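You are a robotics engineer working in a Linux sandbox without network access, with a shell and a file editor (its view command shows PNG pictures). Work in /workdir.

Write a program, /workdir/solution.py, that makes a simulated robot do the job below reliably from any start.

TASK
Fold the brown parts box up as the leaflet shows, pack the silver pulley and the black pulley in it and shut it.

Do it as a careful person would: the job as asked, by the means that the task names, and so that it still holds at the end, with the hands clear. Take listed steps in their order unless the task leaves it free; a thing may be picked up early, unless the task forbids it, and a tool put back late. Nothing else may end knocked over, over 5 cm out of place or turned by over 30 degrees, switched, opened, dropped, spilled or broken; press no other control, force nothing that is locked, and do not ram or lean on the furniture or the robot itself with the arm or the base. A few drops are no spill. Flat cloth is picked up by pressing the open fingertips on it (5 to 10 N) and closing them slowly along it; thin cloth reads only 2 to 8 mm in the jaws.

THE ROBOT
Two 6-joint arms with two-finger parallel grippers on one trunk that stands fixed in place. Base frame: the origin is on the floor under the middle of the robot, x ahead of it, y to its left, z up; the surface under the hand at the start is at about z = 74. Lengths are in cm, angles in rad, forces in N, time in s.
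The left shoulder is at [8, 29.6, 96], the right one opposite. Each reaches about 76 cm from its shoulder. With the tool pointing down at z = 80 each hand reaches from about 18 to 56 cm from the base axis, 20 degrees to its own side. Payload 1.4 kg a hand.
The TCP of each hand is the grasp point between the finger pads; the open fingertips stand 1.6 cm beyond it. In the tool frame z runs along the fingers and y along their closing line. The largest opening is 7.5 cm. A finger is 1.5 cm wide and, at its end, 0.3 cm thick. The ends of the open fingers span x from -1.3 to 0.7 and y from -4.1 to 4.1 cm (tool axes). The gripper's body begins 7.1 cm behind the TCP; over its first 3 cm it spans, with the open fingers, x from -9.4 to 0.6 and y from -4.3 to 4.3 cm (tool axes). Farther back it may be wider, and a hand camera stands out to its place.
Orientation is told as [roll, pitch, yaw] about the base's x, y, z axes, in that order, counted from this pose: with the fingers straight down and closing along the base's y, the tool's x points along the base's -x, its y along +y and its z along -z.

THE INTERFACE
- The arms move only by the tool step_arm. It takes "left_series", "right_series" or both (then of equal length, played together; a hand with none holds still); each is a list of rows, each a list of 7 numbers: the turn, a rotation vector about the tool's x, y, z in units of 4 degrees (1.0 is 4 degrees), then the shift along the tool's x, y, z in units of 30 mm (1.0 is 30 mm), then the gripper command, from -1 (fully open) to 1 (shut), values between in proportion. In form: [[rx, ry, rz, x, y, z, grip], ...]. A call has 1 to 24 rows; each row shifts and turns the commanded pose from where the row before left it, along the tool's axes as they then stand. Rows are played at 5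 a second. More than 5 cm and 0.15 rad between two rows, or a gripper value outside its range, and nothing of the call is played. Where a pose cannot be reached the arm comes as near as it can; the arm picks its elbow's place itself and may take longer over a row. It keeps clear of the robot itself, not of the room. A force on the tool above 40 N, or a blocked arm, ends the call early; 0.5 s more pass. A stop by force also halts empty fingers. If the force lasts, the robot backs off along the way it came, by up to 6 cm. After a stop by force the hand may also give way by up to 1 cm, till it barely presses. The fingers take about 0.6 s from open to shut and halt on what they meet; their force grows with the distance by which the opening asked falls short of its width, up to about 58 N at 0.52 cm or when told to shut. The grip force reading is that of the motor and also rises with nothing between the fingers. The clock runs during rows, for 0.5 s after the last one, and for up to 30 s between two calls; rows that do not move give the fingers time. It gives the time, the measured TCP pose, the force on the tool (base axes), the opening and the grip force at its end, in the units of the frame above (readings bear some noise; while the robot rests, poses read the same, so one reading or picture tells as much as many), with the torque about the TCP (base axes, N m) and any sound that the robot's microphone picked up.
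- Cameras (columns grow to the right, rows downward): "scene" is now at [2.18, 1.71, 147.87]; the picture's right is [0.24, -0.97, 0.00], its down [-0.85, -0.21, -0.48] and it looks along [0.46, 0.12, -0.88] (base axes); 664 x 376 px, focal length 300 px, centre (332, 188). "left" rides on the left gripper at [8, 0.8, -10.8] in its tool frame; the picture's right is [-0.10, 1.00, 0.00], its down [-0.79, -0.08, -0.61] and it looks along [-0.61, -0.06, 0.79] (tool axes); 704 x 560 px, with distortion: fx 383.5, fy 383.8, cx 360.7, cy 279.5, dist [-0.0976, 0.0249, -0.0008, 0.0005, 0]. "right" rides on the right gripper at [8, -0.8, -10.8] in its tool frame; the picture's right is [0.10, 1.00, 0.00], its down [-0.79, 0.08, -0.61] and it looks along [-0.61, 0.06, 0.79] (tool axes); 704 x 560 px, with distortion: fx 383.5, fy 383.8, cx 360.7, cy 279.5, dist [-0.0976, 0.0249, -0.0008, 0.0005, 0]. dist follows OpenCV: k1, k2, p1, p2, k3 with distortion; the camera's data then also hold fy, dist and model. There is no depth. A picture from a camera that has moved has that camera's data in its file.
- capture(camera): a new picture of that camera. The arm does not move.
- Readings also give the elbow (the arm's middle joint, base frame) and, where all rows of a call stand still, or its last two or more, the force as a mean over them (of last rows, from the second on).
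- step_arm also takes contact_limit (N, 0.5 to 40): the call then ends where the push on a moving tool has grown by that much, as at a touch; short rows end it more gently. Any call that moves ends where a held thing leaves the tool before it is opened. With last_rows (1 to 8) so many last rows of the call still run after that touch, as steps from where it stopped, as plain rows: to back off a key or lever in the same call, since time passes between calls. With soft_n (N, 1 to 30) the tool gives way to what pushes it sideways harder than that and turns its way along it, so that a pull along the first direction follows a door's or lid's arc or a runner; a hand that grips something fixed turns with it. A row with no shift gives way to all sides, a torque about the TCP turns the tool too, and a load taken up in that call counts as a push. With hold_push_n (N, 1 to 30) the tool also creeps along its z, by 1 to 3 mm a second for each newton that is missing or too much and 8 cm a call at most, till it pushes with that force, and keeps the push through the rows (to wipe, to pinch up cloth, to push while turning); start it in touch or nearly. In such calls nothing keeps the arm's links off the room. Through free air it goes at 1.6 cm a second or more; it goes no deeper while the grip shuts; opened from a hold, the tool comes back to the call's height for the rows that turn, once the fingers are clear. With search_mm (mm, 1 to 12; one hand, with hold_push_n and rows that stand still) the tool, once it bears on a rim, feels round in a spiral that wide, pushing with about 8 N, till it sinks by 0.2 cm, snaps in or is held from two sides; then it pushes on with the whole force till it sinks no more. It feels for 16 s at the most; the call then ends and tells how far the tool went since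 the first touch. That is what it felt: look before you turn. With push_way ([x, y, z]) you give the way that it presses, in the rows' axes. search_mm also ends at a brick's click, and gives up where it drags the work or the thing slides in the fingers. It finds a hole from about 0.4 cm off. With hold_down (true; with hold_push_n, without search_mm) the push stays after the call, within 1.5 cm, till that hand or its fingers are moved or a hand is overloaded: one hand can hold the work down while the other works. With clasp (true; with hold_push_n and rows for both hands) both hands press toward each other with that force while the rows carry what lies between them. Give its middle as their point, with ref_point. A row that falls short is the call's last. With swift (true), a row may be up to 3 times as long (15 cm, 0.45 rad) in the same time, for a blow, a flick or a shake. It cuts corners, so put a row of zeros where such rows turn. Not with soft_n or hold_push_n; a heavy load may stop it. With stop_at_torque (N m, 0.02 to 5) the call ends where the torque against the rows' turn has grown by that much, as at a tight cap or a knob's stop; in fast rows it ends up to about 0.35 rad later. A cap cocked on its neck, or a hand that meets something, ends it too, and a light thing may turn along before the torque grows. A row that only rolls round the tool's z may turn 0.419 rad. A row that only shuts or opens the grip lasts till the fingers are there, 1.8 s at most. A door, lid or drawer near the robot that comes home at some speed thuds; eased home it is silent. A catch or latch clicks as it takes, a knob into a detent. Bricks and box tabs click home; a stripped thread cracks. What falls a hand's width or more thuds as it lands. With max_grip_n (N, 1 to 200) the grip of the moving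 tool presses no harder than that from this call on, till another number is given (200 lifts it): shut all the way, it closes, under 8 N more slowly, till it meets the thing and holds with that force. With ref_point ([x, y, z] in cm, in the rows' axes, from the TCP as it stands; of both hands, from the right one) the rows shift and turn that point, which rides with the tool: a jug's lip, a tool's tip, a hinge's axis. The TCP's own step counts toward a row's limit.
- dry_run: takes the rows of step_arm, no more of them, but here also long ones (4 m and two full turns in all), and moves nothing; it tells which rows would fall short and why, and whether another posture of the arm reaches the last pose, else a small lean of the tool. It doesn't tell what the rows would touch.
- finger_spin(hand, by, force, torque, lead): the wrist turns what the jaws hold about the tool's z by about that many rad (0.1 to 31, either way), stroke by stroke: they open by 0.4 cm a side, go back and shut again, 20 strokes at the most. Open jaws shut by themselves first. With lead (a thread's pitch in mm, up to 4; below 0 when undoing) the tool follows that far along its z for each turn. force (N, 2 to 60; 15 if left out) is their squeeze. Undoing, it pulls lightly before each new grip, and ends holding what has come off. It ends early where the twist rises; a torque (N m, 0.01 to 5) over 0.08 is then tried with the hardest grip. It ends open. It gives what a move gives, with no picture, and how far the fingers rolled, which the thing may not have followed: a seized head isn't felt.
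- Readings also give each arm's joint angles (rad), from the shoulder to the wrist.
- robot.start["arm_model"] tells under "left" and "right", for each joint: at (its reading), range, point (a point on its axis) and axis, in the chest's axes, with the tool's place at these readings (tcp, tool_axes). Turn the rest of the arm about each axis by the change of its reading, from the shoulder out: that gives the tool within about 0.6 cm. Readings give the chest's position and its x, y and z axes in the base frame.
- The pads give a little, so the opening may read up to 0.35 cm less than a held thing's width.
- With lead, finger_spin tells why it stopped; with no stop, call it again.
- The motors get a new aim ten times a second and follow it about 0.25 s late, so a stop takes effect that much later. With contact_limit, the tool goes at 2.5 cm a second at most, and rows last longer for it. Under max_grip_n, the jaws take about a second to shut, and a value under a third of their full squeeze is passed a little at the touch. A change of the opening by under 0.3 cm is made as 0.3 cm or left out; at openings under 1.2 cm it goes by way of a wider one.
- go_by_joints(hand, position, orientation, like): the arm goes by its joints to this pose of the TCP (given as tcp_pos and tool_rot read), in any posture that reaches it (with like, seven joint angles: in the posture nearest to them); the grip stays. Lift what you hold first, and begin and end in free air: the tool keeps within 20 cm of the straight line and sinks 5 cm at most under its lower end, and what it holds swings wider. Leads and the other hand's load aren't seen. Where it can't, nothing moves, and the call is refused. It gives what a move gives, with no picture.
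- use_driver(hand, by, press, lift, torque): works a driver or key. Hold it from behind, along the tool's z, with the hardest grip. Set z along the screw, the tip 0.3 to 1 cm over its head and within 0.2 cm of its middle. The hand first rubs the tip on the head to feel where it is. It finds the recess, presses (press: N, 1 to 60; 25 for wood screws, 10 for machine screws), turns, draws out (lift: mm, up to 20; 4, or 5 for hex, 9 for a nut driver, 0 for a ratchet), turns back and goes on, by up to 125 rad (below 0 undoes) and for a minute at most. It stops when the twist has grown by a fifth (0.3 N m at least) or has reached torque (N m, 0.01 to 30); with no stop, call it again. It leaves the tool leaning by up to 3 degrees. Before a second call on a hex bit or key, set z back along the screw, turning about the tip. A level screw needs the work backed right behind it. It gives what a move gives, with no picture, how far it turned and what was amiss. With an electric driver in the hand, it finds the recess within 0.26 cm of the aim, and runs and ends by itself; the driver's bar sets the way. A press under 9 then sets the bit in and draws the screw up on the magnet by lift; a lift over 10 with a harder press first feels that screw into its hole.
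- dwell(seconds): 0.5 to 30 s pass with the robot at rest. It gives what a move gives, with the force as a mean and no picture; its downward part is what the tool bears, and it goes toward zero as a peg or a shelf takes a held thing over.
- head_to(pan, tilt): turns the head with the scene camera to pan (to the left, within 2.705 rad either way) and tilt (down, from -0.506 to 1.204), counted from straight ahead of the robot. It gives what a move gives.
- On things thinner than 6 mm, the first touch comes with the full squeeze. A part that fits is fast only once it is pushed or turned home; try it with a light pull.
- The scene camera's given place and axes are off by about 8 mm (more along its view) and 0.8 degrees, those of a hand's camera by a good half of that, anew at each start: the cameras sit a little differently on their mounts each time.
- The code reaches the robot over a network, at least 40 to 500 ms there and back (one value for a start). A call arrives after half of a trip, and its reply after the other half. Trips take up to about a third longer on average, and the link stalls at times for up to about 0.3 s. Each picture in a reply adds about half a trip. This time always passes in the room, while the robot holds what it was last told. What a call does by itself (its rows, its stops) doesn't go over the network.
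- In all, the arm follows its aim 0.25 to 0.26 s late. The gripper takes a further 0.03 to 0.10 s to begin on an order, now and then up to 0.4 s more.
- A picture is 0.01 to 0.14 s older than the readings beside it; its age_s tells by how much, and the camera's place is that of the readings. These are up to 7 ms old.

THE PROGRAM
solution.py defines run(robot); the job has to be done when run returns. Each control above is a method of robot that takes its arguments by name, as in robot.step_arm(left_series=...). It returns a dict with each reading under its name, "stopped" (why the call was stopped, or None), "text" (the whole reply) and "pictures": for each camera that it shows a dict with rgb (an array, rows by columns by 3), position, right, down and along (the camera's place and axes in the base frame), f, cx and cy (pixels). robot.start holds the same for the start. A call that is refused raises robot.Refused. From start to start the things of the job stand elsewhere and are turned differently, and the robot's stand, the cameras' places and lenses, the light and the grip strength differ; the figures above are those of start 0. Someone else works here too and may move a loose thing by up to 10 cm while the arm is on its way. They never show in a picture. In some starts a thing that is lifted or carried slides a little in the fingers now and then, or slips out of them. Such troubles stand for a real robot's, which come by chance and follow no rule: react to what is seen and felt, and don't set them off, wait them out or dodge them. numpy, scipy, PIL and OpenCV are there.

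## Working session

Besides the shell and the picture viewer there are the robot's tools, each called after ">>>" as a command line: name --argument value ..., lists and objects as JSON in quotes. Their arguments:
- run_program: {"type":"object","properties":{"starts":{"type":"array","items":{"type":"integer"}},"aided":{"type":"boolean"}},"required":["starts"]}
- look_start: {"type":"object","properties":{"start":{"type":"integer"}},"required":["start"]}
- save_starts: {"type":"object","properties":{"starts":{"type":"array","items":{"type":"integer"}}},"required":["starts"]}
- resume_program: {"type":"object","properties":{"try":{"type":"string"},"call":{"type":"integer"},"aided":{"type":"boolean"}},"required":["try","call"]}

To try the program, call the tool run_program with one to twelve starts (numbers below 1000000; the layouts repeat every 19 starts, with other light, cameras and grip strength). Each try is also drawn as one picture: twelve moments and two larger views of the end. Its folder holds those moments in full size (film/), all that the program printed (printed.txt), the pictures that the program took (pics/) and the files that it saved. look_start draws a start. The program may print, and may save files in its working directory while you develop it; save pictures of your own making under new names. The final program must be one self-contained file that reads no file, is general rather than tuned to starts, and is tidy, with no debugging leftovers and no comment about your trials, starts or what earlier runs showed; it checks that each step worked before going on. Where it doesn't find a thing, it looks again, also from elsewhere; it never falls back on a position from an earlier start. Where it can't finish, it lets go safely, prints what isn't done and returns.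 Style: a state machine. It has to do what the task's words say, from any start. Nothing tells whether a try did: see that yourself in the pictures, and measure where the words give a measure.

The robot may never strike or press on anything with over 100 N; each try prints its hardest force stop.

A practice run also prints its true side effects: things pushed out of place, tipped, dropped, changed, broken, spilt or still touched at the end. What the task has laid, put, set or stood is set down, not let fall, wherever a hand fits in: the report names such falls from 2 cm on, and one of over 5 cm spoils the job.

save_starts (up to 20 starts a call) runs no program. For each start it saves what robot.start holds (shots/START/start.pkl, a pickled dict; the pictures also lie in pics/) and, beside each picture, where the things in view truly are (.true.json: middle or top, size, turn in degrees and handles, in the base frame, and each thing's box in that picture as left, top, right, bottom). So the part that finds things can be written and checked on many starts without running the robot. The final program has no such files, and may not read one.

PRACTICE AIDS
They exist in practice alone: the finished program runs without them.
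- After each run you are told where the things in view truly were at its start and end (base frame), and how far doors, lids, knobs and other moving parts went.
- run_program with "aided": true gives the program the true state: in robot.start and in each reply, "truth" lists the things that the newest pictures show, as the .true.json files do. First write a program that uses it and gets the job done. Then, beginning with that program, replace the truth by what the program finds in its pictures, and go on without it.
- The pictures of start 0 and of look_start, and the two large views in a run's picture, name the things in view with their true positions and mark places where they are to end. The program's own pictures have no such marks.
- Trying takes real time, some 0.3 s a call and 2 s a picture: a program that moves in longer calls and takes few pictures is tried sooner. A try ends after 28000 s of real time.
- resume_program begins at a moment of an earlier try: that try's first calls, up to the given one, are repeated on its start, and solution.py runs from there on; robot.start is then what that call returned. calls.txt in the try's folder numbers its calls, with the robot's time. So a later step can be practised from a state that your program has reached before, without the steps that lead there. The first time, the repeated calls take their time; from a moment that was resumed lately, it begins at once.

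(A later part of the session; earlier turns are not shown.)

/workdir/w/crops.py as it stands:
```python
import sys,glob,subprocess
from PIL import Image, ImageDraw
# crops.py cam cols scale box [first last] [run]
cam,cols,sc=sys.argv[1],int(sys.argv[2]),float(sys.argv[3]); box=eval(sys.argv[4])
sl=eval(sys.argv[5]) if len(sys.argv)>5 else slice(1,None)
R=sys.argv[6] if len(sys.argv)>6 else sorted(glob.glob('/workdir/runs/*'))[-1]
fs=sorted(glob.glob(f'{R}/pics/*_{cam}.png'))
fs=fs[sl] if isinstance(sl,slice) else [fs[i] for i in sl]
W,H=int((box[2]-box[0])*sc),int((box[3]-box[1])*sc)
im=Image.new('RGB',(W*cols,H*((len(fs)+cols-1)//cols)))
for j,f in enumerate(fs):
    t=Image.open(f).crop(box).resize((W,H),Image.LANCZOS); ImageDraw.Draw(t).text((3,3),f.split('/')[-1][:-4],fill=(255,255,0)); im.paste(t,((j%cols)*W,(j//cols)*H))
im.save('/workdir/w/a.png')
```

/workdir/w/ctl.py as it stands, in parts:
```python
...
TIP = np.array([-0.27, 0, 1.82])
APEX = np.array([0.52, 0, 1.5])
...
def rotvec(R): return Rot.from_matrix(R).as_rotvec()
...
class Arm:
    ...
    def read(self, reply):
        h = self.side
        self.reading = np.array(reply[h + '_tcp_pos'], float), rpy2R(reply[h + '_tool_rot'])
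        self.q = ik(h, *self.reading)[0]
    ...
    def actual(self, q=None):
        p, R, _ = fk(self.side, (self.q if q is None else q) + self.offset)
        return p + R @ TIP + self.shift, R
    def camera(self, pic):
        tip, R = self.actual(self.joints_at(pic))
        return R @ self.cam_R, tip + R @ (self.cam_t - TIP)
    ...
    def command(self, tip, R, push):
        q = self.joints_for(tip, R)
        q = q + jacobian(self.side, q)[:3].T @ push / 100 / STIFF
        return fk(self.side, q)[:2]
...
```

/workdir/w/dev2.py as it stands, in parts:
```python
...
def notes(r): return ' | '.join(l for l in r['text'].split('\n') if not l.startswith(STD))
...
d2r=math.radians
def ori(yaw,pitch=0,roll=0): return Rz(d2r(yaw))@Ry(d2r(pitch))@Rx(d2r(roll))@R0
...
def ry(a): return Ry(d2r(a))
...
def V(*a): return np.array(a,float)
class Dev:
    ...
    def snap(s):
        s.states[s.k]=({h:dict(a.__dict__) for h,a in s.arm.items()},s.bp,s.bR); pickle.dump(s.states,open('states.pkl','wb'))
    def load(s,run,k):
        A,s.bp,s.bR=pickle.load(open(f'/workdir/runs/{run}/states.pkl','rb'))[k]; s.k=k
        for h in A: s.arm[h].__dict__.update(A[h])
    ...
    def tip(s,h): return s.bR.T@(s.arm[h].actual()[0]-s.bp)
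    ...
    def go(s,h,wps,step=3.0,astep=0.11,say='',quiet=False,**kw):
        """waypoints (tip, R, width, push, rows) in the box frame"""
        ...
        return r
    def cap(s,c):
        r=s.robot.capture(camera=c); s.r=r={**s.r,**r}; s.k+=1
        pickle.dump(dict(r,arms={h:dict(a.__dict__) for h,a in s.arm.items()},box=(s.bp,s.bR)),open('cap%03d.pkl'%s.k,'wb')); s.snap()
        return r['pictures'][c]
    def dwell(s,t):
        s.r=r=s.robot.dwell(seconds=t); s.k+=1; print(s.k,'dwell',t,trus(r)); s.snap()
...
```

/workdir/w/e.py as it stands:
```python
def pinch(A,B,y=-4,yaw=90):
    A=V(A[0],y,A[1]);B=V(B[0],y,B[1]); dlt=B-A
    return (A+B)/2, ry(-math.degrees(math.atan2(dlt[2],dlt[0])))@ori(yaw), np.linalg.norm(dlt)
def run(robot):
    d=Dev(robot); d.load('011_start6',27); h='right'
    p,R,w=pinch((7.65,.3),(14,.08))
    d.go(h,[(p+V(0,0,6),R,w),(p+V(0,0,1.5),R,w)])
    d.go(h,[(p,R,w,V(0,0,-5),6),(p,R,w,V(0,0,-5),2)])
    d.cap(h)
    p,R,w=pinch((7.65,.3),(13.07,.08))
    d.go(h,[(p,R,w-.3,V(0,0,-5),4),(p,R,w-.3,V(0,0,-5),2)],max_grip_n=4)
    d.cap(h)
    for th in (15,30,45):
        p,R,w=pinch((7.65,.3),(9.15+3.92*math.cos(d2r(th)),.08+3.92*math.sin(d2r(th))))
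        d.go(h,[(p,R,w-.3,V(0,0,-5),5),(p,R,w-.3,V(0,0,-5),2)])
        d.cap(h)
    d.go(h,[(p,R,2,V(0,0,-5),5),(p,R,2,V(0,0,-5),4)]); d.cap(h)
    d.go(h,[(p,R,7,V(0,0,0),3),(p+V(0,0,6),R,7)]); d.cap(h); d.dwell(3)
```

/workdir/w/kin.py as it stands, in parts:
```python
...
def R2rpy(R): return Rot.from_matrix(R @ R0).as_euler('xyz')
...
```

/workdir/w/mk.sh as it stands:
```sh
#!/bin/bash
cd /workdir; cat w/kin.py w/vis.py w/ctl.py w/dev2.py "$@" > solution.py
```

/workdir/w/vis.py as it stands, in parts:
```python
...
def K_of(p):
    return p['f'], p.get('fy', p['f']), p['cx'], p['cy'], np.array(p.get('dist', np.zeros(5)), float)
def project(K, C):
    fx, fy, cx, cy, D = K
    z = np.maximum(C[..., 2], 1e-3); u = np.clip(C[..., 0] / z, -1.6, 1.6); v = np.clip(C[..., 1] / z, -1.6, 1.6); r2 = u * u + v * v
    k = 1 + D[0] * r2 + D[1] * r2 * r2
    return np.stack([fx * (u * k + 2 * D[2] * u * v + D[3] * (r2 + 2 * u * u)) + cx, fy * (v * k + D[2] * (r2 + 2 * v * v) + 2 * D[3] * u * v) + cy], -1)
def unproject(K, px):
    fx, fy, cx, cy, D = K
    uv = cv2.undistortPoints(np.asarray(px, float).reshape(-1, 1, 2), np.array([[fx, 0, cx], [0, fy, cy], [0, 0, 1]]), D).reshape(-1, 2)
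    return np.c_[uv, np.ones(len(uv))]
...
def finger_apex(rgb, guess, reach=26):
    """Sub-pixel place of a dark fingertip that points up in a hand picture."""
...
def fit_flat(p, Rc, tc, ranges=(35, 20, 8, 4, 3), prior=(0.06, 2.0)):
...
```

```bash
cd /workdir; python3 - <<'E'
s=open('w/dev2.py').read()
s=s.replace("""    def cap(s,c):""","""    def jump(s,h,p,R,quiet=False):
        a=s.arm[h]; p1=s.bp+s.bR@np.array(p,float); R1=s.bR@R; pc,Rc=a.command(p1,R1,np.zeros(3))
        s.r=r=s.robot.go_by_joints(hand=h,position=[float(v) for v in pc],orientation=[float(v) for v in R2rpy(Rc)]); s.k+=1
        a.aim=(pc,Rc); a.goal=(p1,R1); a.push=np.zeros(3)
        for b in s.arm.values(): b.read(r)
        s.snap()
        if not quiet: print(s.k,h[0],'jump',p,'err',s.tip(h)-p,np.degrees(s.bR.T@rotvec(a.actual()[1]@a.goal[1].T)).round(1),notes(r)[:200])
    def cap(s,c):""")
open('w/dev2.py','w').write(s)
s=open('w/e.py').read()
s=s.replace("    d.go(h,[(p+V(0,0,6),R,w),","    d.jump(h,p+V(0,0,8),R)\n    d.go(h,[(p+V(0,0,6),R,w),")
open('w/e.py','w').write(s)
E
w/mk.sh w/e.py
```

```text
(no output)
```

>>> resume_program --try "011_start6" --call 27 --aided true

```text
start 6: the program ran to its end; ended at 65 s after 17 calls; force stops 0; side effects: none; picture: runs/014_start6/film.png
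truly, at the start (base frame, cm): brown parts box middle [34.8, 3.3, 74.1], turned -19.0 degrees; silver pulley middle [51.8, -10.0, 75.3], turned 134.0 degrees; brown parts box inside top [34.9, 3.5, 74.3], turned -19.0 degrees; black pulley middle [29.3, -18.9, 75.3], turned 109.0 degrees; brown parts box left back ear middle [27.6, 16.4, 74.1], turned to 0.0 degrees (shut 90.0, open 0.0); brown parts box back wall middle [38.1, 12.9, 74.1], turned to -0.0 degrees (shut 90.0, open 0.0); brown parts box left side middle [24.3, 6.9, 74.1], turned to 0.0 degrees (shut 90.0, open 0.0); brown parts box left lid wing middle [31.7, 25.5, 74.1], turned to 0.0 degrees (shut 90.0, open 0.0); brown parts box lid middle [41.2, 22.0, 74.1], turned to 0.0 degrees (shut 90.0, open 0.0); brown parts box inner wall middle [30.1, -10.5, 74.1], turned to 0.0 degrees (shut 90.0, open 0.0); brown parts box right back ear middle [48.6, 9.3, 74.1], turned to 0.0 degrees (shut 90.0, open 0.0); brown parts box left front ear middle [21.0, -2.8, 74.1], turned to 0.0 degrees (shut 90.0, open 0.0); brown parts box wall top middle [30.8, -8.4, 74.1], turned to 0.0 degrees (shut 90.0, open 0.0); brown parts box front wall middle [31.6, -6.3, 74.1], turned to -0.0 degrees (shut 90.0, open 0.0); brown parts box right side middle [45.3, -0.3, 74.1], turned to 0.0 degrees (shut 90.0, open 0.0); brown parts box right lid wing middle [50.9, 19.0, 74.1], turned to 0.0 degrees (shut 90.0, open 0.0)
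truly, at the end (base frame, cm): brown parts box middle [34.6, 3.6, 74.2], turned -19.0 degrees; silver pulley middle [51.8, -10.0, 75.3], turned 134.0 degrees; brown parts box inside top [34.6, 3.7, 74.3], turned -19.0 degrees; black pulley middle [29.3, -18.9, 75.3], turned 109.0 degrees; brown parts box right side middle [45.1, -0.1, 74.2], turned to 0.5 degrees (shut 90.0, open 0.0); brown parts box right front ear middle [41.7, -9.7, 74.2], turned to 0.0 degrees (shut 90.0, open 0.0); brown parts box front wall middle [31.3, -6.0, 74.2], turned to 0.0 degrees (shut 90.0, open 0.0); brown parts box wall top middle [30.5, -8.2, 74.2], turned to 0.0 degrees (shut 90.0, open 0.0); brown parts box inner wall middle [29.8, -10.3, 74.2], turned to -0.0 degrees (shut 90.0, open 0.0); brown parts box right back ear middle [48.4, 9.4, 74.2], turned to 0.0 degrees (shut 90.0, open 0.0); brown parts box back wall middle [37.9, 13.1, 74.2], turned to -0.0 degrees (shut 90.0, open 0.0); brown parts box lid flap middle [44.1, 30.9, 74.1], turned to 0.0 degrees (shut 90.0, open 0.0); brown parts box left side middle [24.1, 7.2, 74.2], turned to 0.0 degrees (shut 90.0, open 0.0); brown parts box left front ear middle [20.8, -2.5, 74.2], turned to 0.0 degrees (shut 90.0, open 0.0); brown parts box left lid wing middle [31.5, 25.8, 74.1], turned to 0.0 degrees (shut 90.0, open 0.0); brown parts box lid middle [41.1, 22.2, 74.1], turned to 0.0 degrees (shut 90.0, open 0.0)
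truly, parts that move: brown parts box left back ear turns from 90 (shut) to 0 (open) degrees: 0 at the start, 0 to 0 on the way, 0 at the end; brown parts box back wall turns from 90 (shut) to 0 (open) degrees: -0 at the start, -0 to -0 on the way, -0 at the end; brown parts box left side turns from 90 (shut) to 0 (open) degrees: 0 at the start, 0 to 0 on the way, 0 at the end; brown parts box left lid wing turns from 90 (shut) to 0 (open) degrees: 0 at the start, 0 to 0 on the way, 0 at the end; brown parts box lid turns from 90 (shut) to 0 (open) degrees: 0 at the start, 0 to 0 on the way, 0 at the end; brown parts box inner wall turns from 90 (shut) to 0 (open) degrees: 0 at the start, 0 to 0 on the way, -0 at the end; brown parts box right back ear turns from 90 (shut) to 0 (open) degrees: 0 at the start, 0 to 0 on the way, 0 at the end; brown parts box left front ear turns from 90 (shut) to 0 (open) degrees: 0 at the start, 0 to 0 on the way, 0 at the end
28 r jump [10.82 -4.    8.19] err [-0.06  0.2   0.14] [ 0.8 -0.3 -0.2] 
29 r  to [10.82 -4.    1.69] err [-0.04  0.06  0.33] [ 0.3 -0.  -0.2] F [ 0.1 -0.1 -1. ] w6.3 g0.1  B(34.8,3.3,74.1,-19.0,0)
30 r  to [10.82 -4.    0.19] err [-0.32 -0.18 -0.17] [-0.2  0.5 -0.1] F [ 0.2 -0.1 -4.4] w6.3 g0.0  B(34.8,3.3,74.1,-19.0,0)
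32 r  to [10.36 -4.    0.19] err [-0.08 -0.12 -0.13] [-0.2  0.3  0.1] F [ 0.1  0.1 -4.6] w5.1 g0.0  B(34.8,3.3,74.2,-19.0,0)
34 r  to [10.29 -4.    0.7 ] err [-0.04 -0.12 -0.14] [-0.3  0.8  0.1] F [ 0.2  0.3 -4.4] w5.1 g0.0  B(34.8,3.3,74.1,-19.0,0)
36 r  to [10.1  -4.    1.17] err [-0.02 -0.16 -0.15] [-0.2  0.9  0. ] F [-0.1  0.2 -3.8] w4.8 g0.1  B(34.9,3.3,74.1,-19.0,0)
38 r  to [ 9.79 -4.    1.58] err [ 0.07 -0.19 -0.03] [-0.4  0.2  0.2] F [-0.3  0.2 -4.5] w4.8 g0.1  B(34.9,3.3,74.1,-19.0,0)
40 r  to [ 9.79 -4.    1.58] err [-0.52 -0.18 -0.7 ] [0.  1.4 0.1] F [-0.  -0.4 -3.1] w1.9 g0.0  B(35.0,3.3,74.1,-19.0,0)
42 r  to [ 9.79 -4.    7.58] err [ 0.3  -0.16 -0.15] [-0.4 -0.8 -0.2] F [-1.1 -0.   0.3] w7.0 g0.0  B(34.6,3.6,74.2,-19.0,0)
44 dwell 3  B(34.6,3.6,74.2,-19.0,0)
```

```bash
cd /workdir; ls runs/014_start6/pics | grep png; python3 w/crops.py right 3 1.3 "(150,130,570,400)" "slice(-7,None)"
```

```text
035_scene.png
039_right.png
042_right.png
044_right.png
047_right.png
049_right.png
052_right.png
054_right.png
```

View /workdir/w/a.png

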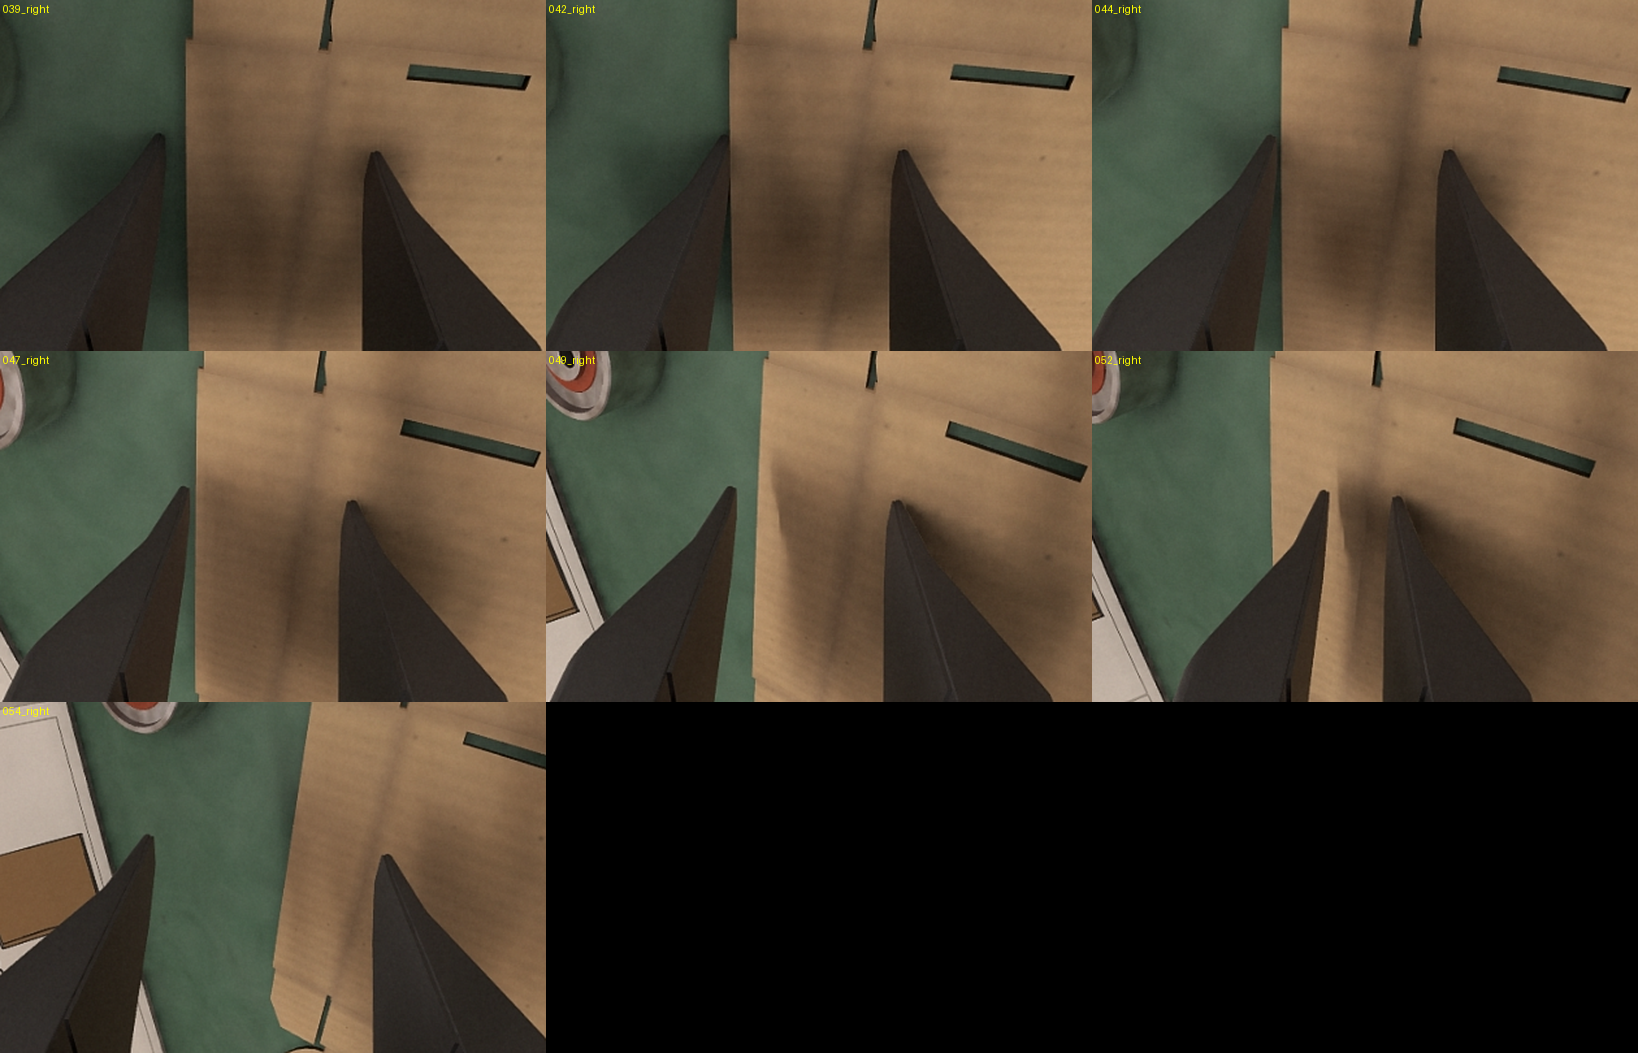

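```bash
cd /workdir; cat > w/e.py <<'E'
def pinch(A,B,y=-4,yaw=90):
    A=V(A[0],y,A[1]);B=V(B[0],y,B[1]); dlt=B-A
    return (A+B)/2, ry(-math.degrees(math.atan2(dlt[2],dlt[0])))@ori(yaw), np.linalg.norm(dlt)
def run(robot):
    d=Dev(robot); d.load('014_start6',32); h='right'
    p,R,w=pinch((7.65,.3),(13.07,.08))
    d.go(h,[(p,R,w-.9,V(0,0,-5),4),(p,R,w-.9,V(0,0,-5),2)],max_grip_n=4)
    d.cap(h)
    for th in (8,15,30,45):
        p,R,w=pinch((7.65,.3),(9.15+3.92*math.cos(d2r(th)),.08+3.92*math.sin(d2r(th))))
        d.go(h,[(p,R,w-1.2,V(0,0,-5),5),(p,R,w-1.2,V(0,0,-5),2)])
        d.cap(h)
    d.go(h,[(p,R,2,V(0,0,-5),5),(p,R,2,V(0,0,-5),4)]); d.cap(h)
    d.go(h,[(p,R,7,V(0,0,0),3),(p+V(0,0,6),R,7)]); d.cap(h); d.dwell(3)
E
w/mk.sh w/e.py; cat runs/014_start6/calls.txt | tail -20 | head -8
```

```text
25 40.0 s step_arm
26 40.1 s capture
27 40.6 s capture
28 42.0 s go_by_joints
29 43.3 s step_arm
30 45.6 s step_arm
31 45.8 s capture
32 47.8 s step_arm
```

>>> resume_program --try "014_start6" --call 32 --aided true

```text
start 6: the program ran to its end; ended at 69 s after 15 calls; force stops 0; side effects: none; picture: runs/015_start6/film.png
truly, at the start (base frame, cm): brown parts box middle [34.8, 3.3, 74.1], turned -19.0 degrees; silver pulley middle [51.8, -10.0, 75.3], turned 134.0 degrees; brown parts box inside top [34.9, 3.5, 74.3], turned -19.0 degrees; black pulley middle [29.3, -18.9, 75.3], turned 109.0 degrees; brown parts box left back ear middle [27.6, 16.4, 74.1], turned to 0.0 degrees (shut 90.0, open 0.0); brown parts box back wall middle [38.1, 12.9, 74.1], turned to -0.0 degrees (shut 90.0, open 0.0); brown parts box left side middle [24.3, 6.9, 74.1], turned to 0.0 degrees (shut 90.0, open 0.0); brown parts box left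 lid wing middle [31.7, 25.5, 74.1], turned to 0.0 degrees (shut 90.0, open 0.0); brown parts box lid middle [41.2, 22.0, 74.1], turned to 0.0 degrees (shut 90.0, open 0.0); brown parts box inner wall middle [30.1, -10.5, 74.1], turned to 0.0 degrees (shut 90.0, open 0.0); brown parts box right back ear middle [48.6, 9.3, 74.1], turned to 0.0 degrees (shut 90.0, open 0.0); brown parts box left front ear middle [21.0, -2.8, 74.1], turned to 0.0 degrees (shut 90.0, open 0.0); brown parts box wall top middle [30.8, -8.4, 74.1], turned to 0.0 degrees (shut 90.0, open 0.0); brown parts box front wall middle [31.6, -6.3, 74.1], turned to -0.0 degrees (shut 90.0, open 0.0); brown parts box right side middle [45.3, -0.3, 74.1], turned to 0.0 degrees (shut 90.0, open 0.0); brown parts box right lid wing middle [50.9, 19.0, 74.1], turned to 0.0 degrees (shut 90.0, open 0.0)
truly, at the end (base frame, cm): brown parts box middle [34.3, 3.8, 74.2], turned -20.0 degrees; silver pulley middle [51.8, -10.0, 75.3], turned 134.0 degrees; brown parts box inside top [34.3, 3.9, 74.3], turned -20.0 degrees; black pulley middle [29.3, -18.9, 75.3], turned 109.0 degrees; brown parts box right side middle [44.7, 0.0, 74.2], turned to 1.0 degrees (shut 90.0, open 0.0); brown parts box right front ear middle [41.2, -9.6, 74.2], turned to 0.0 degrees (shut 90.0, open 0.0); brown parts box front wall middle [30.8, -5.7, 74.2], turned to 0.0 degrees (shut 90.0, open 0.0); brown parts box wall top middle [30.0, -7.9, 74.2], turned to -0.0 degrees (shut 90.0, open 0.0); brown parts box inner wall middle [29.3, -10.0, 74.2], turned to -0.0 degrees (shut 90.0, open 0.0); brown parts box right back ear middle [48.1, 9.5, 74.2], turned to 0.0 degrees (shut 90.0, open 0.0); brown parts box back wall middle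 [37.7, 13.3, 74.2], turned to -0.0 degrees (shut 90.0, open 0.0); brown parts box lid flap middle [44.1, 31.0, 74.1], turned to 0.0 degrees (shut 90.0, open 0.0); brown parts box left side middle [23.8, 7.6, 74.2], turned to 0.0 degrees (shut 90.0, open 0.0); brown parts box left front ear middle [20.3, -2.1, 74.2], turned to 0.0 degrees (shut 90.0, open 0.0); brown parts box left lid wing middle [31.5, 26.0, 74.1], turned to 0.0 degrees (shut 90.0, open 0.0); brown parts box lid middle [41.0, 22.3, 74.1], turned to 0.0 degrees (shut 90.0, open 0.0)
truly, parts that move: brown parts box left back ear turns from 90 (shut) to 0 (open) degrees: 0 at the start, 0 to 0 on the way, 0 at the end; brown parts box back wall turns from 90 (shut) to 0 (open) degrees: -0 at the start, -0 to -0 on the way, -0 at the end; brown parts box left side turns from 90 (shut) to 0 (open) degrees: 0 at the start, 0 to 0 on the way, 0 at the end; brown parts box left lid wing turns from 90 (shut) to 0 (open) degrees: 0 at the start, 0 to 0 on the way, 0 at the end; brown parts box lid turns from 90 (shut) to 0 (open) degrees: 0 at the start, 0 to 0 on the way, 0 at the end; brown parts box inner wall turns from 90 (shut) to 0 (open) degrees: 0 at the start, 0 to 0 on the way, -0 at the end; brown parts box right back ear turns from 90 (shut) to 0 (open) degrees: 0 at the start, 0 to 0 on the way, 0 at the end; brown parts box left front ear turns from 90 (shut) to 0 (open) degrees: 0 at the start, 0 to 0 on the way, 0 at the end
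33 r  to [10.36 -4.    0.19] err [-0.01 -0.08 -0.13] [-0.1  0.   0.1] F [-0.1 -0.  -4.5] w4.5 g2.8 RS=1 B(34.7,3.5,74.1,-19.0,0)
35 r  to [10.34 -4.    0.46] err [-0.05 -0.11 -0.17] [0.2 0.8 0.2] F [ 0.1 -0.  -4.2] w4.1 g0.0 RS=1 B(34.7,3.4,74.1,-19.0,0)
37 r  to [10.29 -4.    0.7 ] err [-0.05 -0.13 -0.23] [-0.1  0.9  0. ] F [ 0.1  0.2 -3.9] w4.1 g0.1 RS=1 B(34.7,3.4,74.1,-19.0,0)
39 r  to [10.1  -4.    1.17] err [ 0.06 -0.14 -0.22] [-0.4  0.4  0.1] F [-0.3  0.2 -3.9] w4.1 g0.1 RS=1 B(34.7,3.4,74.1,-19.0,0)
41 r  to [ 9.79 -4.    1.58] err [ 0.14 -0.2  -0.26] [-0.5  0.7 -0.1] F [-0.8  0.4 -3.2] w3.8 g0.0 RS=1 B(34.7,3.4,74.1,-19.0,0)
43 r  to [ 9.79 -4.    1.58] err [-0.33 -0.21 -0.68] [-0.2  1.4 -0. ] F [-0.3 -0.1 -2.7] w1.9 g0.1 RS=1 B(34.8,3.4,74.2,-19.0,0)
45 r  to [ 9.79 -4.    7.58] err [ 0.18 -0.31 -0.22] [-0.6 -0.5 -0.1] F [-0.9  0.1  0.5] w7.0 g0.0 RS=1 B(34.3,3.8,74.2,-20.0,0)
47 dwell 3 RS=1 B(34.3,3.8,74.2,-20.0,0)
```

```bash
cd /workdir; python3 w/crops.py right 2 3 "(240,170,500,300)" "slice(-7,-3)"
```

```text
(no output)
```

View /workdir/w/a.png

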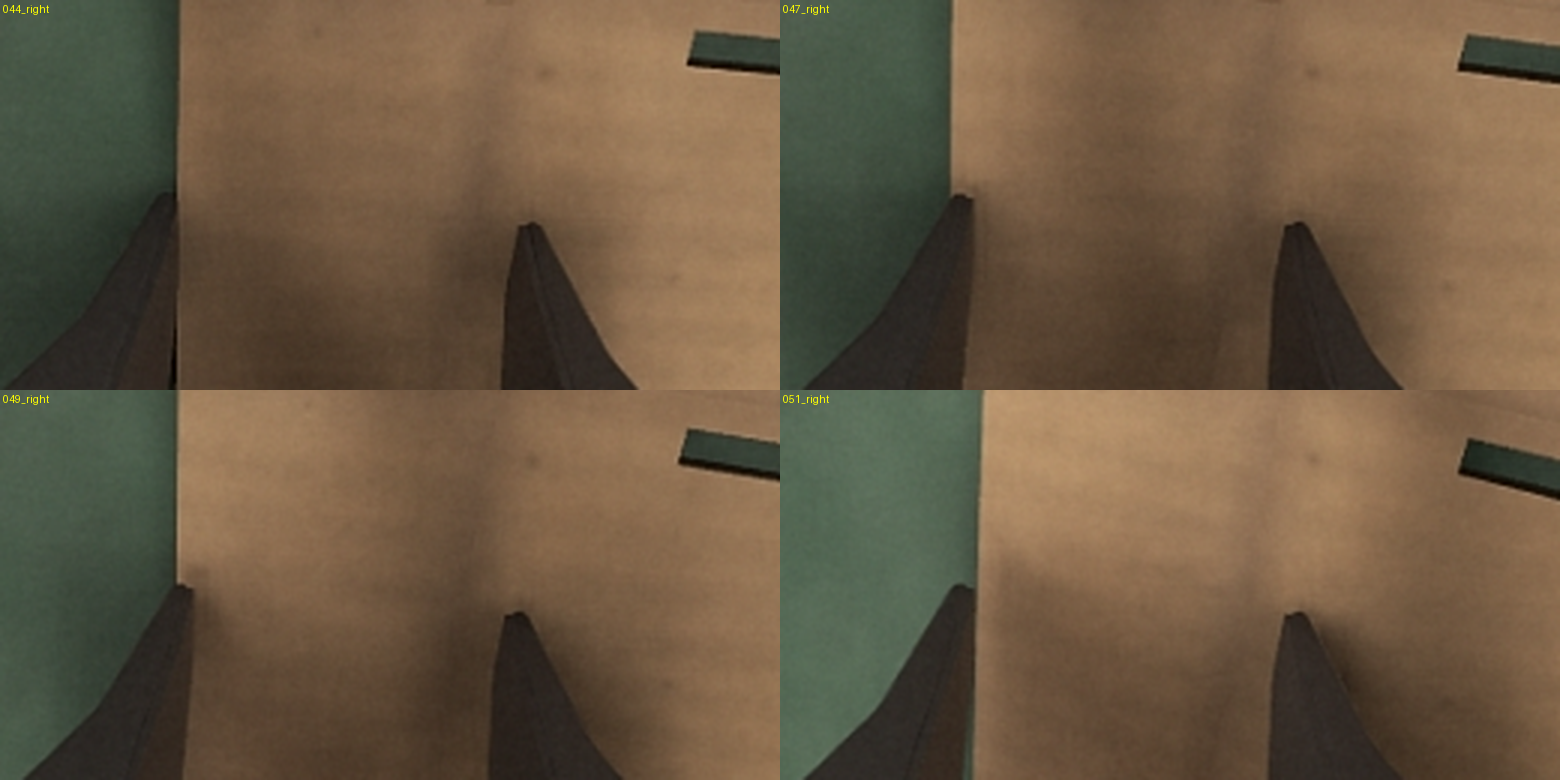

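```bash
cd /workdir; cat > w/ana4.py <<'E'
import sys,glob,pickle
for f in ('kin','vis','ctl'): exec(open(f'/workdir/w/{f}.py').read())
np.set_printoptions(precision=2,suppress=True,linewidth=200)
h=sys.argv[1]
for run in sys.argv[2:]:
  for f in sorted(glob.glob(f'/workdir/runs/{run}*/cap*.pkl')):
    r=pickle.load(open(f,'rb'))
    if h not in r['pictures']: continue
    a=Arm.__new__(Arm); a.__dict__.update(r['arms'][h]); bp,bR=r['box']; pic=r['pictures'][h]
    Rw,pw=a.camera(pic); Rc,tc,n,e,cov=fit_flat(pic,Rw.T@bR,Rw.T@(bp-pw),ranges=(20,8,4,3))
    Rt=Rc.T@a.cam_R.T; pcam=-Rc.T@tc; w=r[h+'_width']; K=K_of(pic)
    tip=pcam+Rt@(TIP-a.cam_t)
    seen=[finger_apex(pic['rgb'],project(K,a.cam_R.T@(APEX+[0,s*(w/2+.1),0]-a.cam_t))) for s in(-1,1)]
    ys=[]
    for s in seen:
        if s is None: ys.append(None); continue
        ray=a.cam_R@unproject(K,[s])[0]; t=(APEX[2]-a.cam_t[2])/ray[2]; ys.append((a.cam_t+t*ray)[:2])
    print(f[-10:-4],n,'w',w,'tip',tip,'kin',bR.T@(a.actual()[0]-bp),'F1',tip+Rt@[0,-w/2,0],'F2',tip+Rt@[0,w/2,0],'apex',*ys,'sd',np.sqrt(np.diag(cov))[3:]*.2)
E
python3 w/ana4.py right 014 015
```

```text
cap031 114 w 6.3 tip [10.57 -4.24  0.22] kin [10.51 -4.18  0.02] F1 [13.72 -4.25  0.09] F2 [ 7.43 -4.23  0.35] apex None [0.55 3.25] sd [0.   0.   0.01]
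cap033 120 w 5.12 tip [10.51 -4.25  0.23] kin [10.28 -4.12  0.06] F1 [13.07 -4.25  0.12] F2 [ 7.95 -4.24  0.34] apex None [0.55 2.67] sd [0.   0.   0.01]
cap035 102 w 5.12 tip [10.47 -4.23  0.72] kin [10.26 -4.12  0.56] F1 [13.01 -4.23  1.06] F2 [ 7.93 -4.23  0.37] apex None [0.55 2.68] sd [0.   0.   0.01]
cap037 76 w 4.81 tip [10.21 -4.24  1.18] kin [10.08 -4.16  1.02] F1 [12.49 -4.24  1.94] F2 [ 7.93 -4.24  0.41] apex [ 0.52 -2.52] [0.55 2.53] sd [0.01 0.   0.01]
cap039 73 w 4.75 tip [10.   -4.13  1.55] kin [ 9.86 -4.19  1.55] F1 [12.02 -4.12  2.81] F2 [ 7.98 -4.14  0.3 ] apex [ 0.52 -2.5 ] None sd [0.02 0.01 0.04]
cap041 52 w 1.91 tip [ 9.31 -4.08  0.55] kin [ 9.27 -4.18  0.88] F1 [10.13 -4.09  1.05] F2 [ 8.5  -4.07  0.06] apex None None sd [0.02 0.02 0.07]
cap043 127 w 6.97 tip [10.45 -4.27  7.35] kin [10.09 -4.16  7.42] F1 [13.43 -4.25  9.16] F2 [ 7.47 -4.29  5.54] apex None [0.55 3.59] sd [0.   0.01 0.01]
cap034 124 w 4.49 tip [10.8  -4.24  0.29] kin [10.35 -4.08  0.06] F1 [13.05 -4.24  0.2 ] F2 [ 8.56 -4.25  0.38] apex None [0.55 2.35] sd [0.   0.   0.01]
cap036 108 w 4.12 tip [10.66 -4.25  0.48] kin [10.29 -4.11  0.29] F1 [12.72 -4.24  0.58] F2 [ 8.6  -4.25  0.38] apex None [0.55 2.17] sd [0.   0.   0.01]
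cap038 92 w 4.12 tip [10.64 -4.25  0.61] kin [10.25 -4.13  0.46] F1 [12.68 -4.25  0.88] F2 [ 8.59 -4.25  0.34] apex None None sd [0.   0.   0.01]
cap040 70 w 4.12 tip [10.51 -4.23  1.05] kin [10.16 -4.14  0.95] F1 [12.46 -4.22  1.72] F2 [ 8.57 -4.24  0.38] apex [ 0.52 -2.18] [0.55 2.18] sd [0.01 0.01 0.01]
cap042 73 w 3.78 tip [10.25 -4.17  1.28] kin [ 9.93 -4.2   1.31] F1 [11.87 -4.17  2.25] F2 [ 8.62 -4.18  0.31] apex [ 0.52 -2.02] None sd [0.02 0.01 0.04]
cap044 47 w 1.89 tip [ 9.78 -4.12  0.62] kin [ 9.46 -4.21  0.89] F1 [10.59 -4.12  1.1 ] F2 [ 8.97 -4.12  0.14] apex None None sd [0.02 0.03 0.08]
cap046 128 w 7.01 tip [10.79 -4.38  7.28] kin [ 9.96 -4.31  7.35] F1 [13.8  -4.32  9.08] F2 [ 7.79 -4.44  5.48] apex None [0.55 3.61] sd [0.   0.01 0.01]
```

```bash
cd /workdir; cat > w/e.py <<'E'
def run(robot):
    d=Dev(robot); d.load('014_start6',31); h='right'
    F=V(0,0,-14)
    def pose(roll,w): return V(7.55,-4,.25)+ry(-roll)@V(w/2,0,0), ry(-roll)@ori(90)
    d.go(h,[(*pose(-2,6.3),6.3,F,4)]); d.cap(h)
    d.go(h,[(*pose(-2,5.5),4.0,F,4),(*pose(-2,5.5),4.0,F,3)],max_grip_n=7); d.cap(h)
    for roll in (-1,0,1,2,4,7,12):
        d.go(h,[(*pose(roll,5.5),4.0,F,2)]); d.cap(h)
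E
w/mk.sh w/e.py
```

```text
(no output)
```

>>> resume_program --try "014_start6" --call 31 --aided true

```text
start 6: the program ran to its end; ended at 60 s after 18 calls; force stops 0; side effects: pk box is still touched; picture: runs/016_start6/film.png
truly, at the start (base frame, cm): brown parts box middle [34.8, 3.3, 74.1], turned -19.0 degrees; silver pulley middle [51.8, -10.0, 75.3], turned 134.0 degrees; brown parts box inside top [34.9, 3.5, 74.3], turned -19.0 degrees; black pulley middle [29.3, -18.9, 75.3], turned 109.0 degrees; brown parts box left back ear middle [27.6, 16.4, 74.1], turned to 0.0 degrees (shut 90.0, open 0.0); brown parts box back wall middle [38.1, 12.9, 74.1], turned to -0.0 degrees (shut 90.0, open 0.0); brown parts box left side middle [24.3, 6.9, 74.1], turned to 0.0 degrees (shut 90.0, open 0.0); brown parts box left lid wing middle [31.7, 25.5, 74.1], turned to 0.0 degrees (shut 90.0, open 0.0); brown parts box lid middle [41.2, 22.0, 74.1], turned to 0.0 degrees (shut 90.0, open 0.0); brown parts box inner wall middle [30.1, -10.5, 74.1], turned to 0.0 degrees (shut 90.0, open 0.0); brown parts box right back ear middle [48.6, 9.3, 74.1], turned to 0.0 degrees (shut 90.0, open 0.0); brown parts box left front ear middle [21.0, -2.8, 74.1], turned to 0.0 degrees (shut 90.0, open 0.0); brown parts box wall top middle [30.8, -8.4, 74.1], turned to 0.0 degrees (shut 90.0, open 0.0); brown parts box front wall middle [31.6, -6.3, 74.1], turned to -0.0 degrees (shut 90.0, open 0.0); brown parts box right side middle [45.3, -0.3, 74.1], turned to 0.0 degrees (shut 90.0, open 0.0); brown parts box right lid wing middle [50.9, 19.0, 74.1], turned to 0.0 degrees (shut 90.0, open 0.0)
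truly, at the end (base frame, cm): brown parts box middle [35.1, 3.2, 74.1], turned -19.0 degrees; silver pulley middle [51.8, -10.0, 75.3], turned 134.0 degrees; brown parts box inside top [35.1, 3.4, 74.3], turned -19.0 degrees; black pulley middle [29.3, -18.9, 75.3], turned 109.0 degrees; brown parts box right side middle [45.6, -0.3, 74.2], turned to 0.0 degrees (shut 90.0, open 0.0); brown parts box right front ear middle [42.3, -10.0, 74.2], turned to 0.0 degrees (shut 90.0, open 0.0); brown parts box front wall middle [31.8, -6.4, 74.2], turned to 0.0 degrees (shut 90.0, open 0.0); brown parts box wall top middle [31.1, -8.6, 74.2], turned to -0.0 degrees (shut 90.0, open 0.0); brown parts box inner wall middle [30.4, -10.7, 74.2], turned to -0.0 degrees (shut 90.0, open 0.0); brown parts box right back ear middle [48.8, 9.2, 74.2], turned to 0.0 degrees (shut 90.0, open 0.0); brown parts box back wall middle [38.3, 12.8, 74.2], turned to 0.0 degrees (shut 90.0, open 0.0); brown parts box left side middle [24.5, 6.7, 74.2], turned to 0.0 degrees (shut 90.0, open 0.0); brown parts box lid flap middle [44.2, 30.6, 74.1], turned to 0.0 degrees (shut 90.0, open 0.0); brown parts box left front ear middle [21.3, -3.0, 74.2], turned to 0.0 degrees (shut 90.0, open 0.0); brown parts box left lid wing middle [31.8, 25.4, 74.2], turned to 0.0 degrees (shut 90.0, open 0.0); brown parts box right lid wing middle [51.0, 18.9, 74.2], turned to 0.0 degrees (shut 90.0, open 0.0)
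truly, parts that move: brown parts box left back ear turns from 90 (shut) to 0 (open) degrees: 0 at the start, 0 to 0 on the way, 0 at the end; brown parts box back wall turns from 90 (shut) to 0 (open) degrees: -0 at the start, -0 to -0 on the way, 0 at the end; brown parts box left side turns from 90 (shut) to 0 (open) degrees: 0 at the start, 0 to 0 on the way, 0 at the end; brown parts box left lid wing turns from 90 (shut) to 0 (open) degrees: 0 at the start, 0 to 0 on the way, 0 at the end; brown parts box lid turns from 90 (shut) to 0 (open) degrees: 0 at the start, 0 to 0 on the way, 0 at the end; brown parts box inner wall turns from 90 (shut) to 0 (open) degrees: 0 at the start, 0 to 0 on the way, -0 at the end; brown parts box right back ear turns from 90 (shut) to 0 (open) degrees: 0 at the start, 0 to 0 on the way, 0 at the end; brown parts box left front ear turns from 90 (shut) to 0 (open) degrees: 0 at the start, 0 to 0 on the way, 0 at the end
32 r  to [10.7  -4.    0.14] err [-0.33 -0.12 -0.32] [-0.5  0.6  0.1] F [  0.3  -0.  -13.2] w6.3 g0.0  B(34.8,3.3,74.1,-19.0,0)
34 r  to [10.3  -4.    0.15] err [-0.14 -0.09 -0.3 ] [-0.2  0.7  0.1] F [  0.1   0.1 -13.1] w5.5 g7.2  B(35.0,3.3,74.1,-19.0,0)
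36 r  to [10.3 -4.   0.2] err [-0.16 -0.06 -0.31] [0.3 1.3 0.1] F [  0.2  -0.1 -12.9] w5.5 g7.2  B(35.0,3.3,74.1,-19.0,0)
38 r  to [10.3  -4.    0.25] err [-0.15 -0.06 -0.28] [0.1 1.1 0.1] F [  0.2   0.1 -13.1] w5.5 g7.0 RS=2 B(35.0,3.3,74.1,-19.0,0)
40 r  to [10.3 -4.   0.3] err [-0.16 -0.08 -0.3 ] [0.1 1.4 0.1] F [  0.3   0.1 -13. ] w5.5 g6.5 RS=3 B(35.0,3.3,74.1,-19.0,0)
42 r  to [10.3  -4.    0.35] err [-0.17 -0.09 -0.31] [0.1 1.4 0.1] F [  0.2   0.1 -12.9] w5.5 g6.4 RS=5 B(35.0,3.3,74.1,-19.0,0)
44 r  to [10.29 -4.    0.44] err [-0.21 -0.09 -0.29] [0.3 1.3 0.1] F [  0.1  -0.1 -12.7] w5.5 g5.4 RS=8 B(35.0,3.3,74.1,-19.0,0)
46 r  to [10.28 -4.    0.59] err [-0.21 -0.13 -0.33] [0.2 2.  0.1] F [  0.3   0.1 -12.5] w5.5 g4.6 RS=10 B(35.0,3.3,74.1,-19.0,0)
48 r  to [10.24 -4.    0.82] err [-0.73 -0.19 -0.45] [-0.1  2.4 -0.1] F [  0.7  -0.1 -12.6] w4.1 g0.0  B(35.1,3.2,74.1,-19.0,0)
```

```bash
cd /workdir; python3 w/ana4.py right 016 | cut -c1-130
```

```text
cap033 118 w 6.3 tip [10.58 -4.23  0.22] kin [10.37 -4.12 -0.18] F1 [13.72 -4.24  0.09] F2 [ 7.43 -4.23  0.34] apex None [0.55 3.2
cap035 120 w 5.54 tip [10.26 -4.26  0.24] kin [10.16 -4.09 -0.14] F1 [13.03 -4.28  0.12] F2 [ 7.49 -4.24  0.36] apex None [0.55 2.
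cap037 120 w 5.54 tip [10.26 -4.25  0.25] kin [10.14 -4.06 -0.11] F1 [13.03 -4.27  0.15] F2 [ 7.49 -4.23  0.35] apex None [0.55 2.
cap039 124 w 5.54 tip [10.25 -4.25  0.29] kin [10.15 -4.06 -0.03] F1 [13.02 -4.27  0.25] F2 [ 7.48 -4.23  0.34] apex None [0.55 2.
cap041 120 w 5.54 tip [10.25 -4.26  0.3 ] kin [10.14 -4.08 -0.  ] F1 [13.02 -4.28  0.28] F2 [ 7.48 -4.24  0.32] apex None [0.55 2.
cap043 119 w 5.52 tip [10.24 -4.24  0.33] kin [10.13 -4.09  0.04] F1 [13.   -4.26  0.36] F2 [ 7.48 -4.22  0.3 ] apex None [0.55 2.
cap045 119 w 5.52 tip [10.23 -4.19  0.34] kin [10.09 -4.09  0.15] F1 [12.99 -4.2   0.47] F2 [ 7.47 -4.17  0.22] apex None [0.55 2.
cap047 108 w 5.5 tip [10.22 -4.17  0.37] kin [10.07 -4.13  0.26] F1 [12.96 -4.19  0.59] F2 [ 7.48 -4.16  0.14] apex None [0.55 2.8
cap049 72 w 4.07 tip [ 9.54 -4.25  0.74] kin [ 9.51 -4.19  0.37] F1 [11.54 -4.27  1.09] F2 [ 7.54 -4.23  0.39] apex None [0.55 2.1
```

```bash
cd /workdir; cat > w/e.py <<'E'
def run(robot):
    d=Dev(robot); d.load('011_start6',27); h='right'
    W=2.5; R=ry(12)@ori(90); Y=-2
    def B(x,z): return V(9.15+x,Y,z)+R@V(0,W/2,0)
    print(R@V(0,1,0))
    d.jump(h,B(4.6,6),R)
    H=ori(-25,-25); hp=V(-4,0,.3)
    d.jump('left',hp+V(0,0,7),H)
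    d.go('left',[(hp+V(0,0,1.5),H,7.5),(hp,H,7.5,V(0,0,0),4),(hp,H,7.5,V(0,0,-18))])
    d.go(h,[(B(4.6,1.2),R,W),(B(4.6,.1),R,W,V(0,0,0),5)],max_grip_n=200); d.cap(h)
    d.go(h,[(B(3.9,.1),R,W,V(0,0,0),3),(B(3.9,.1),R,W,V(-2,0,0),3)]); d.cap(h)
    d.go(('left',h),[[(hp,H,7.5,V(3,0,-18),4)],[(B(3.9,.1),R,W,V(-7,0,0),4)]]); d.cap(h)
    for th in (10,20,35,50):
        c,s=math.cos(d2r(th)),math.sin(d2r(th))
        d.go(h,[(B(3.92*c,.1+3.92*s),R,W,V(-7*c-2*s,0,-7*s+2*c),4)]); d.cap(h)
    d.go(('left',h),[[(hp,H,7.5,V(0,0,-18),6)],[(B(.15,2.8),R,W,V(-2,0,0),6)]]); d.cap(h)
E
w/mk.sh w/e.py
```

```text
(no output)
```

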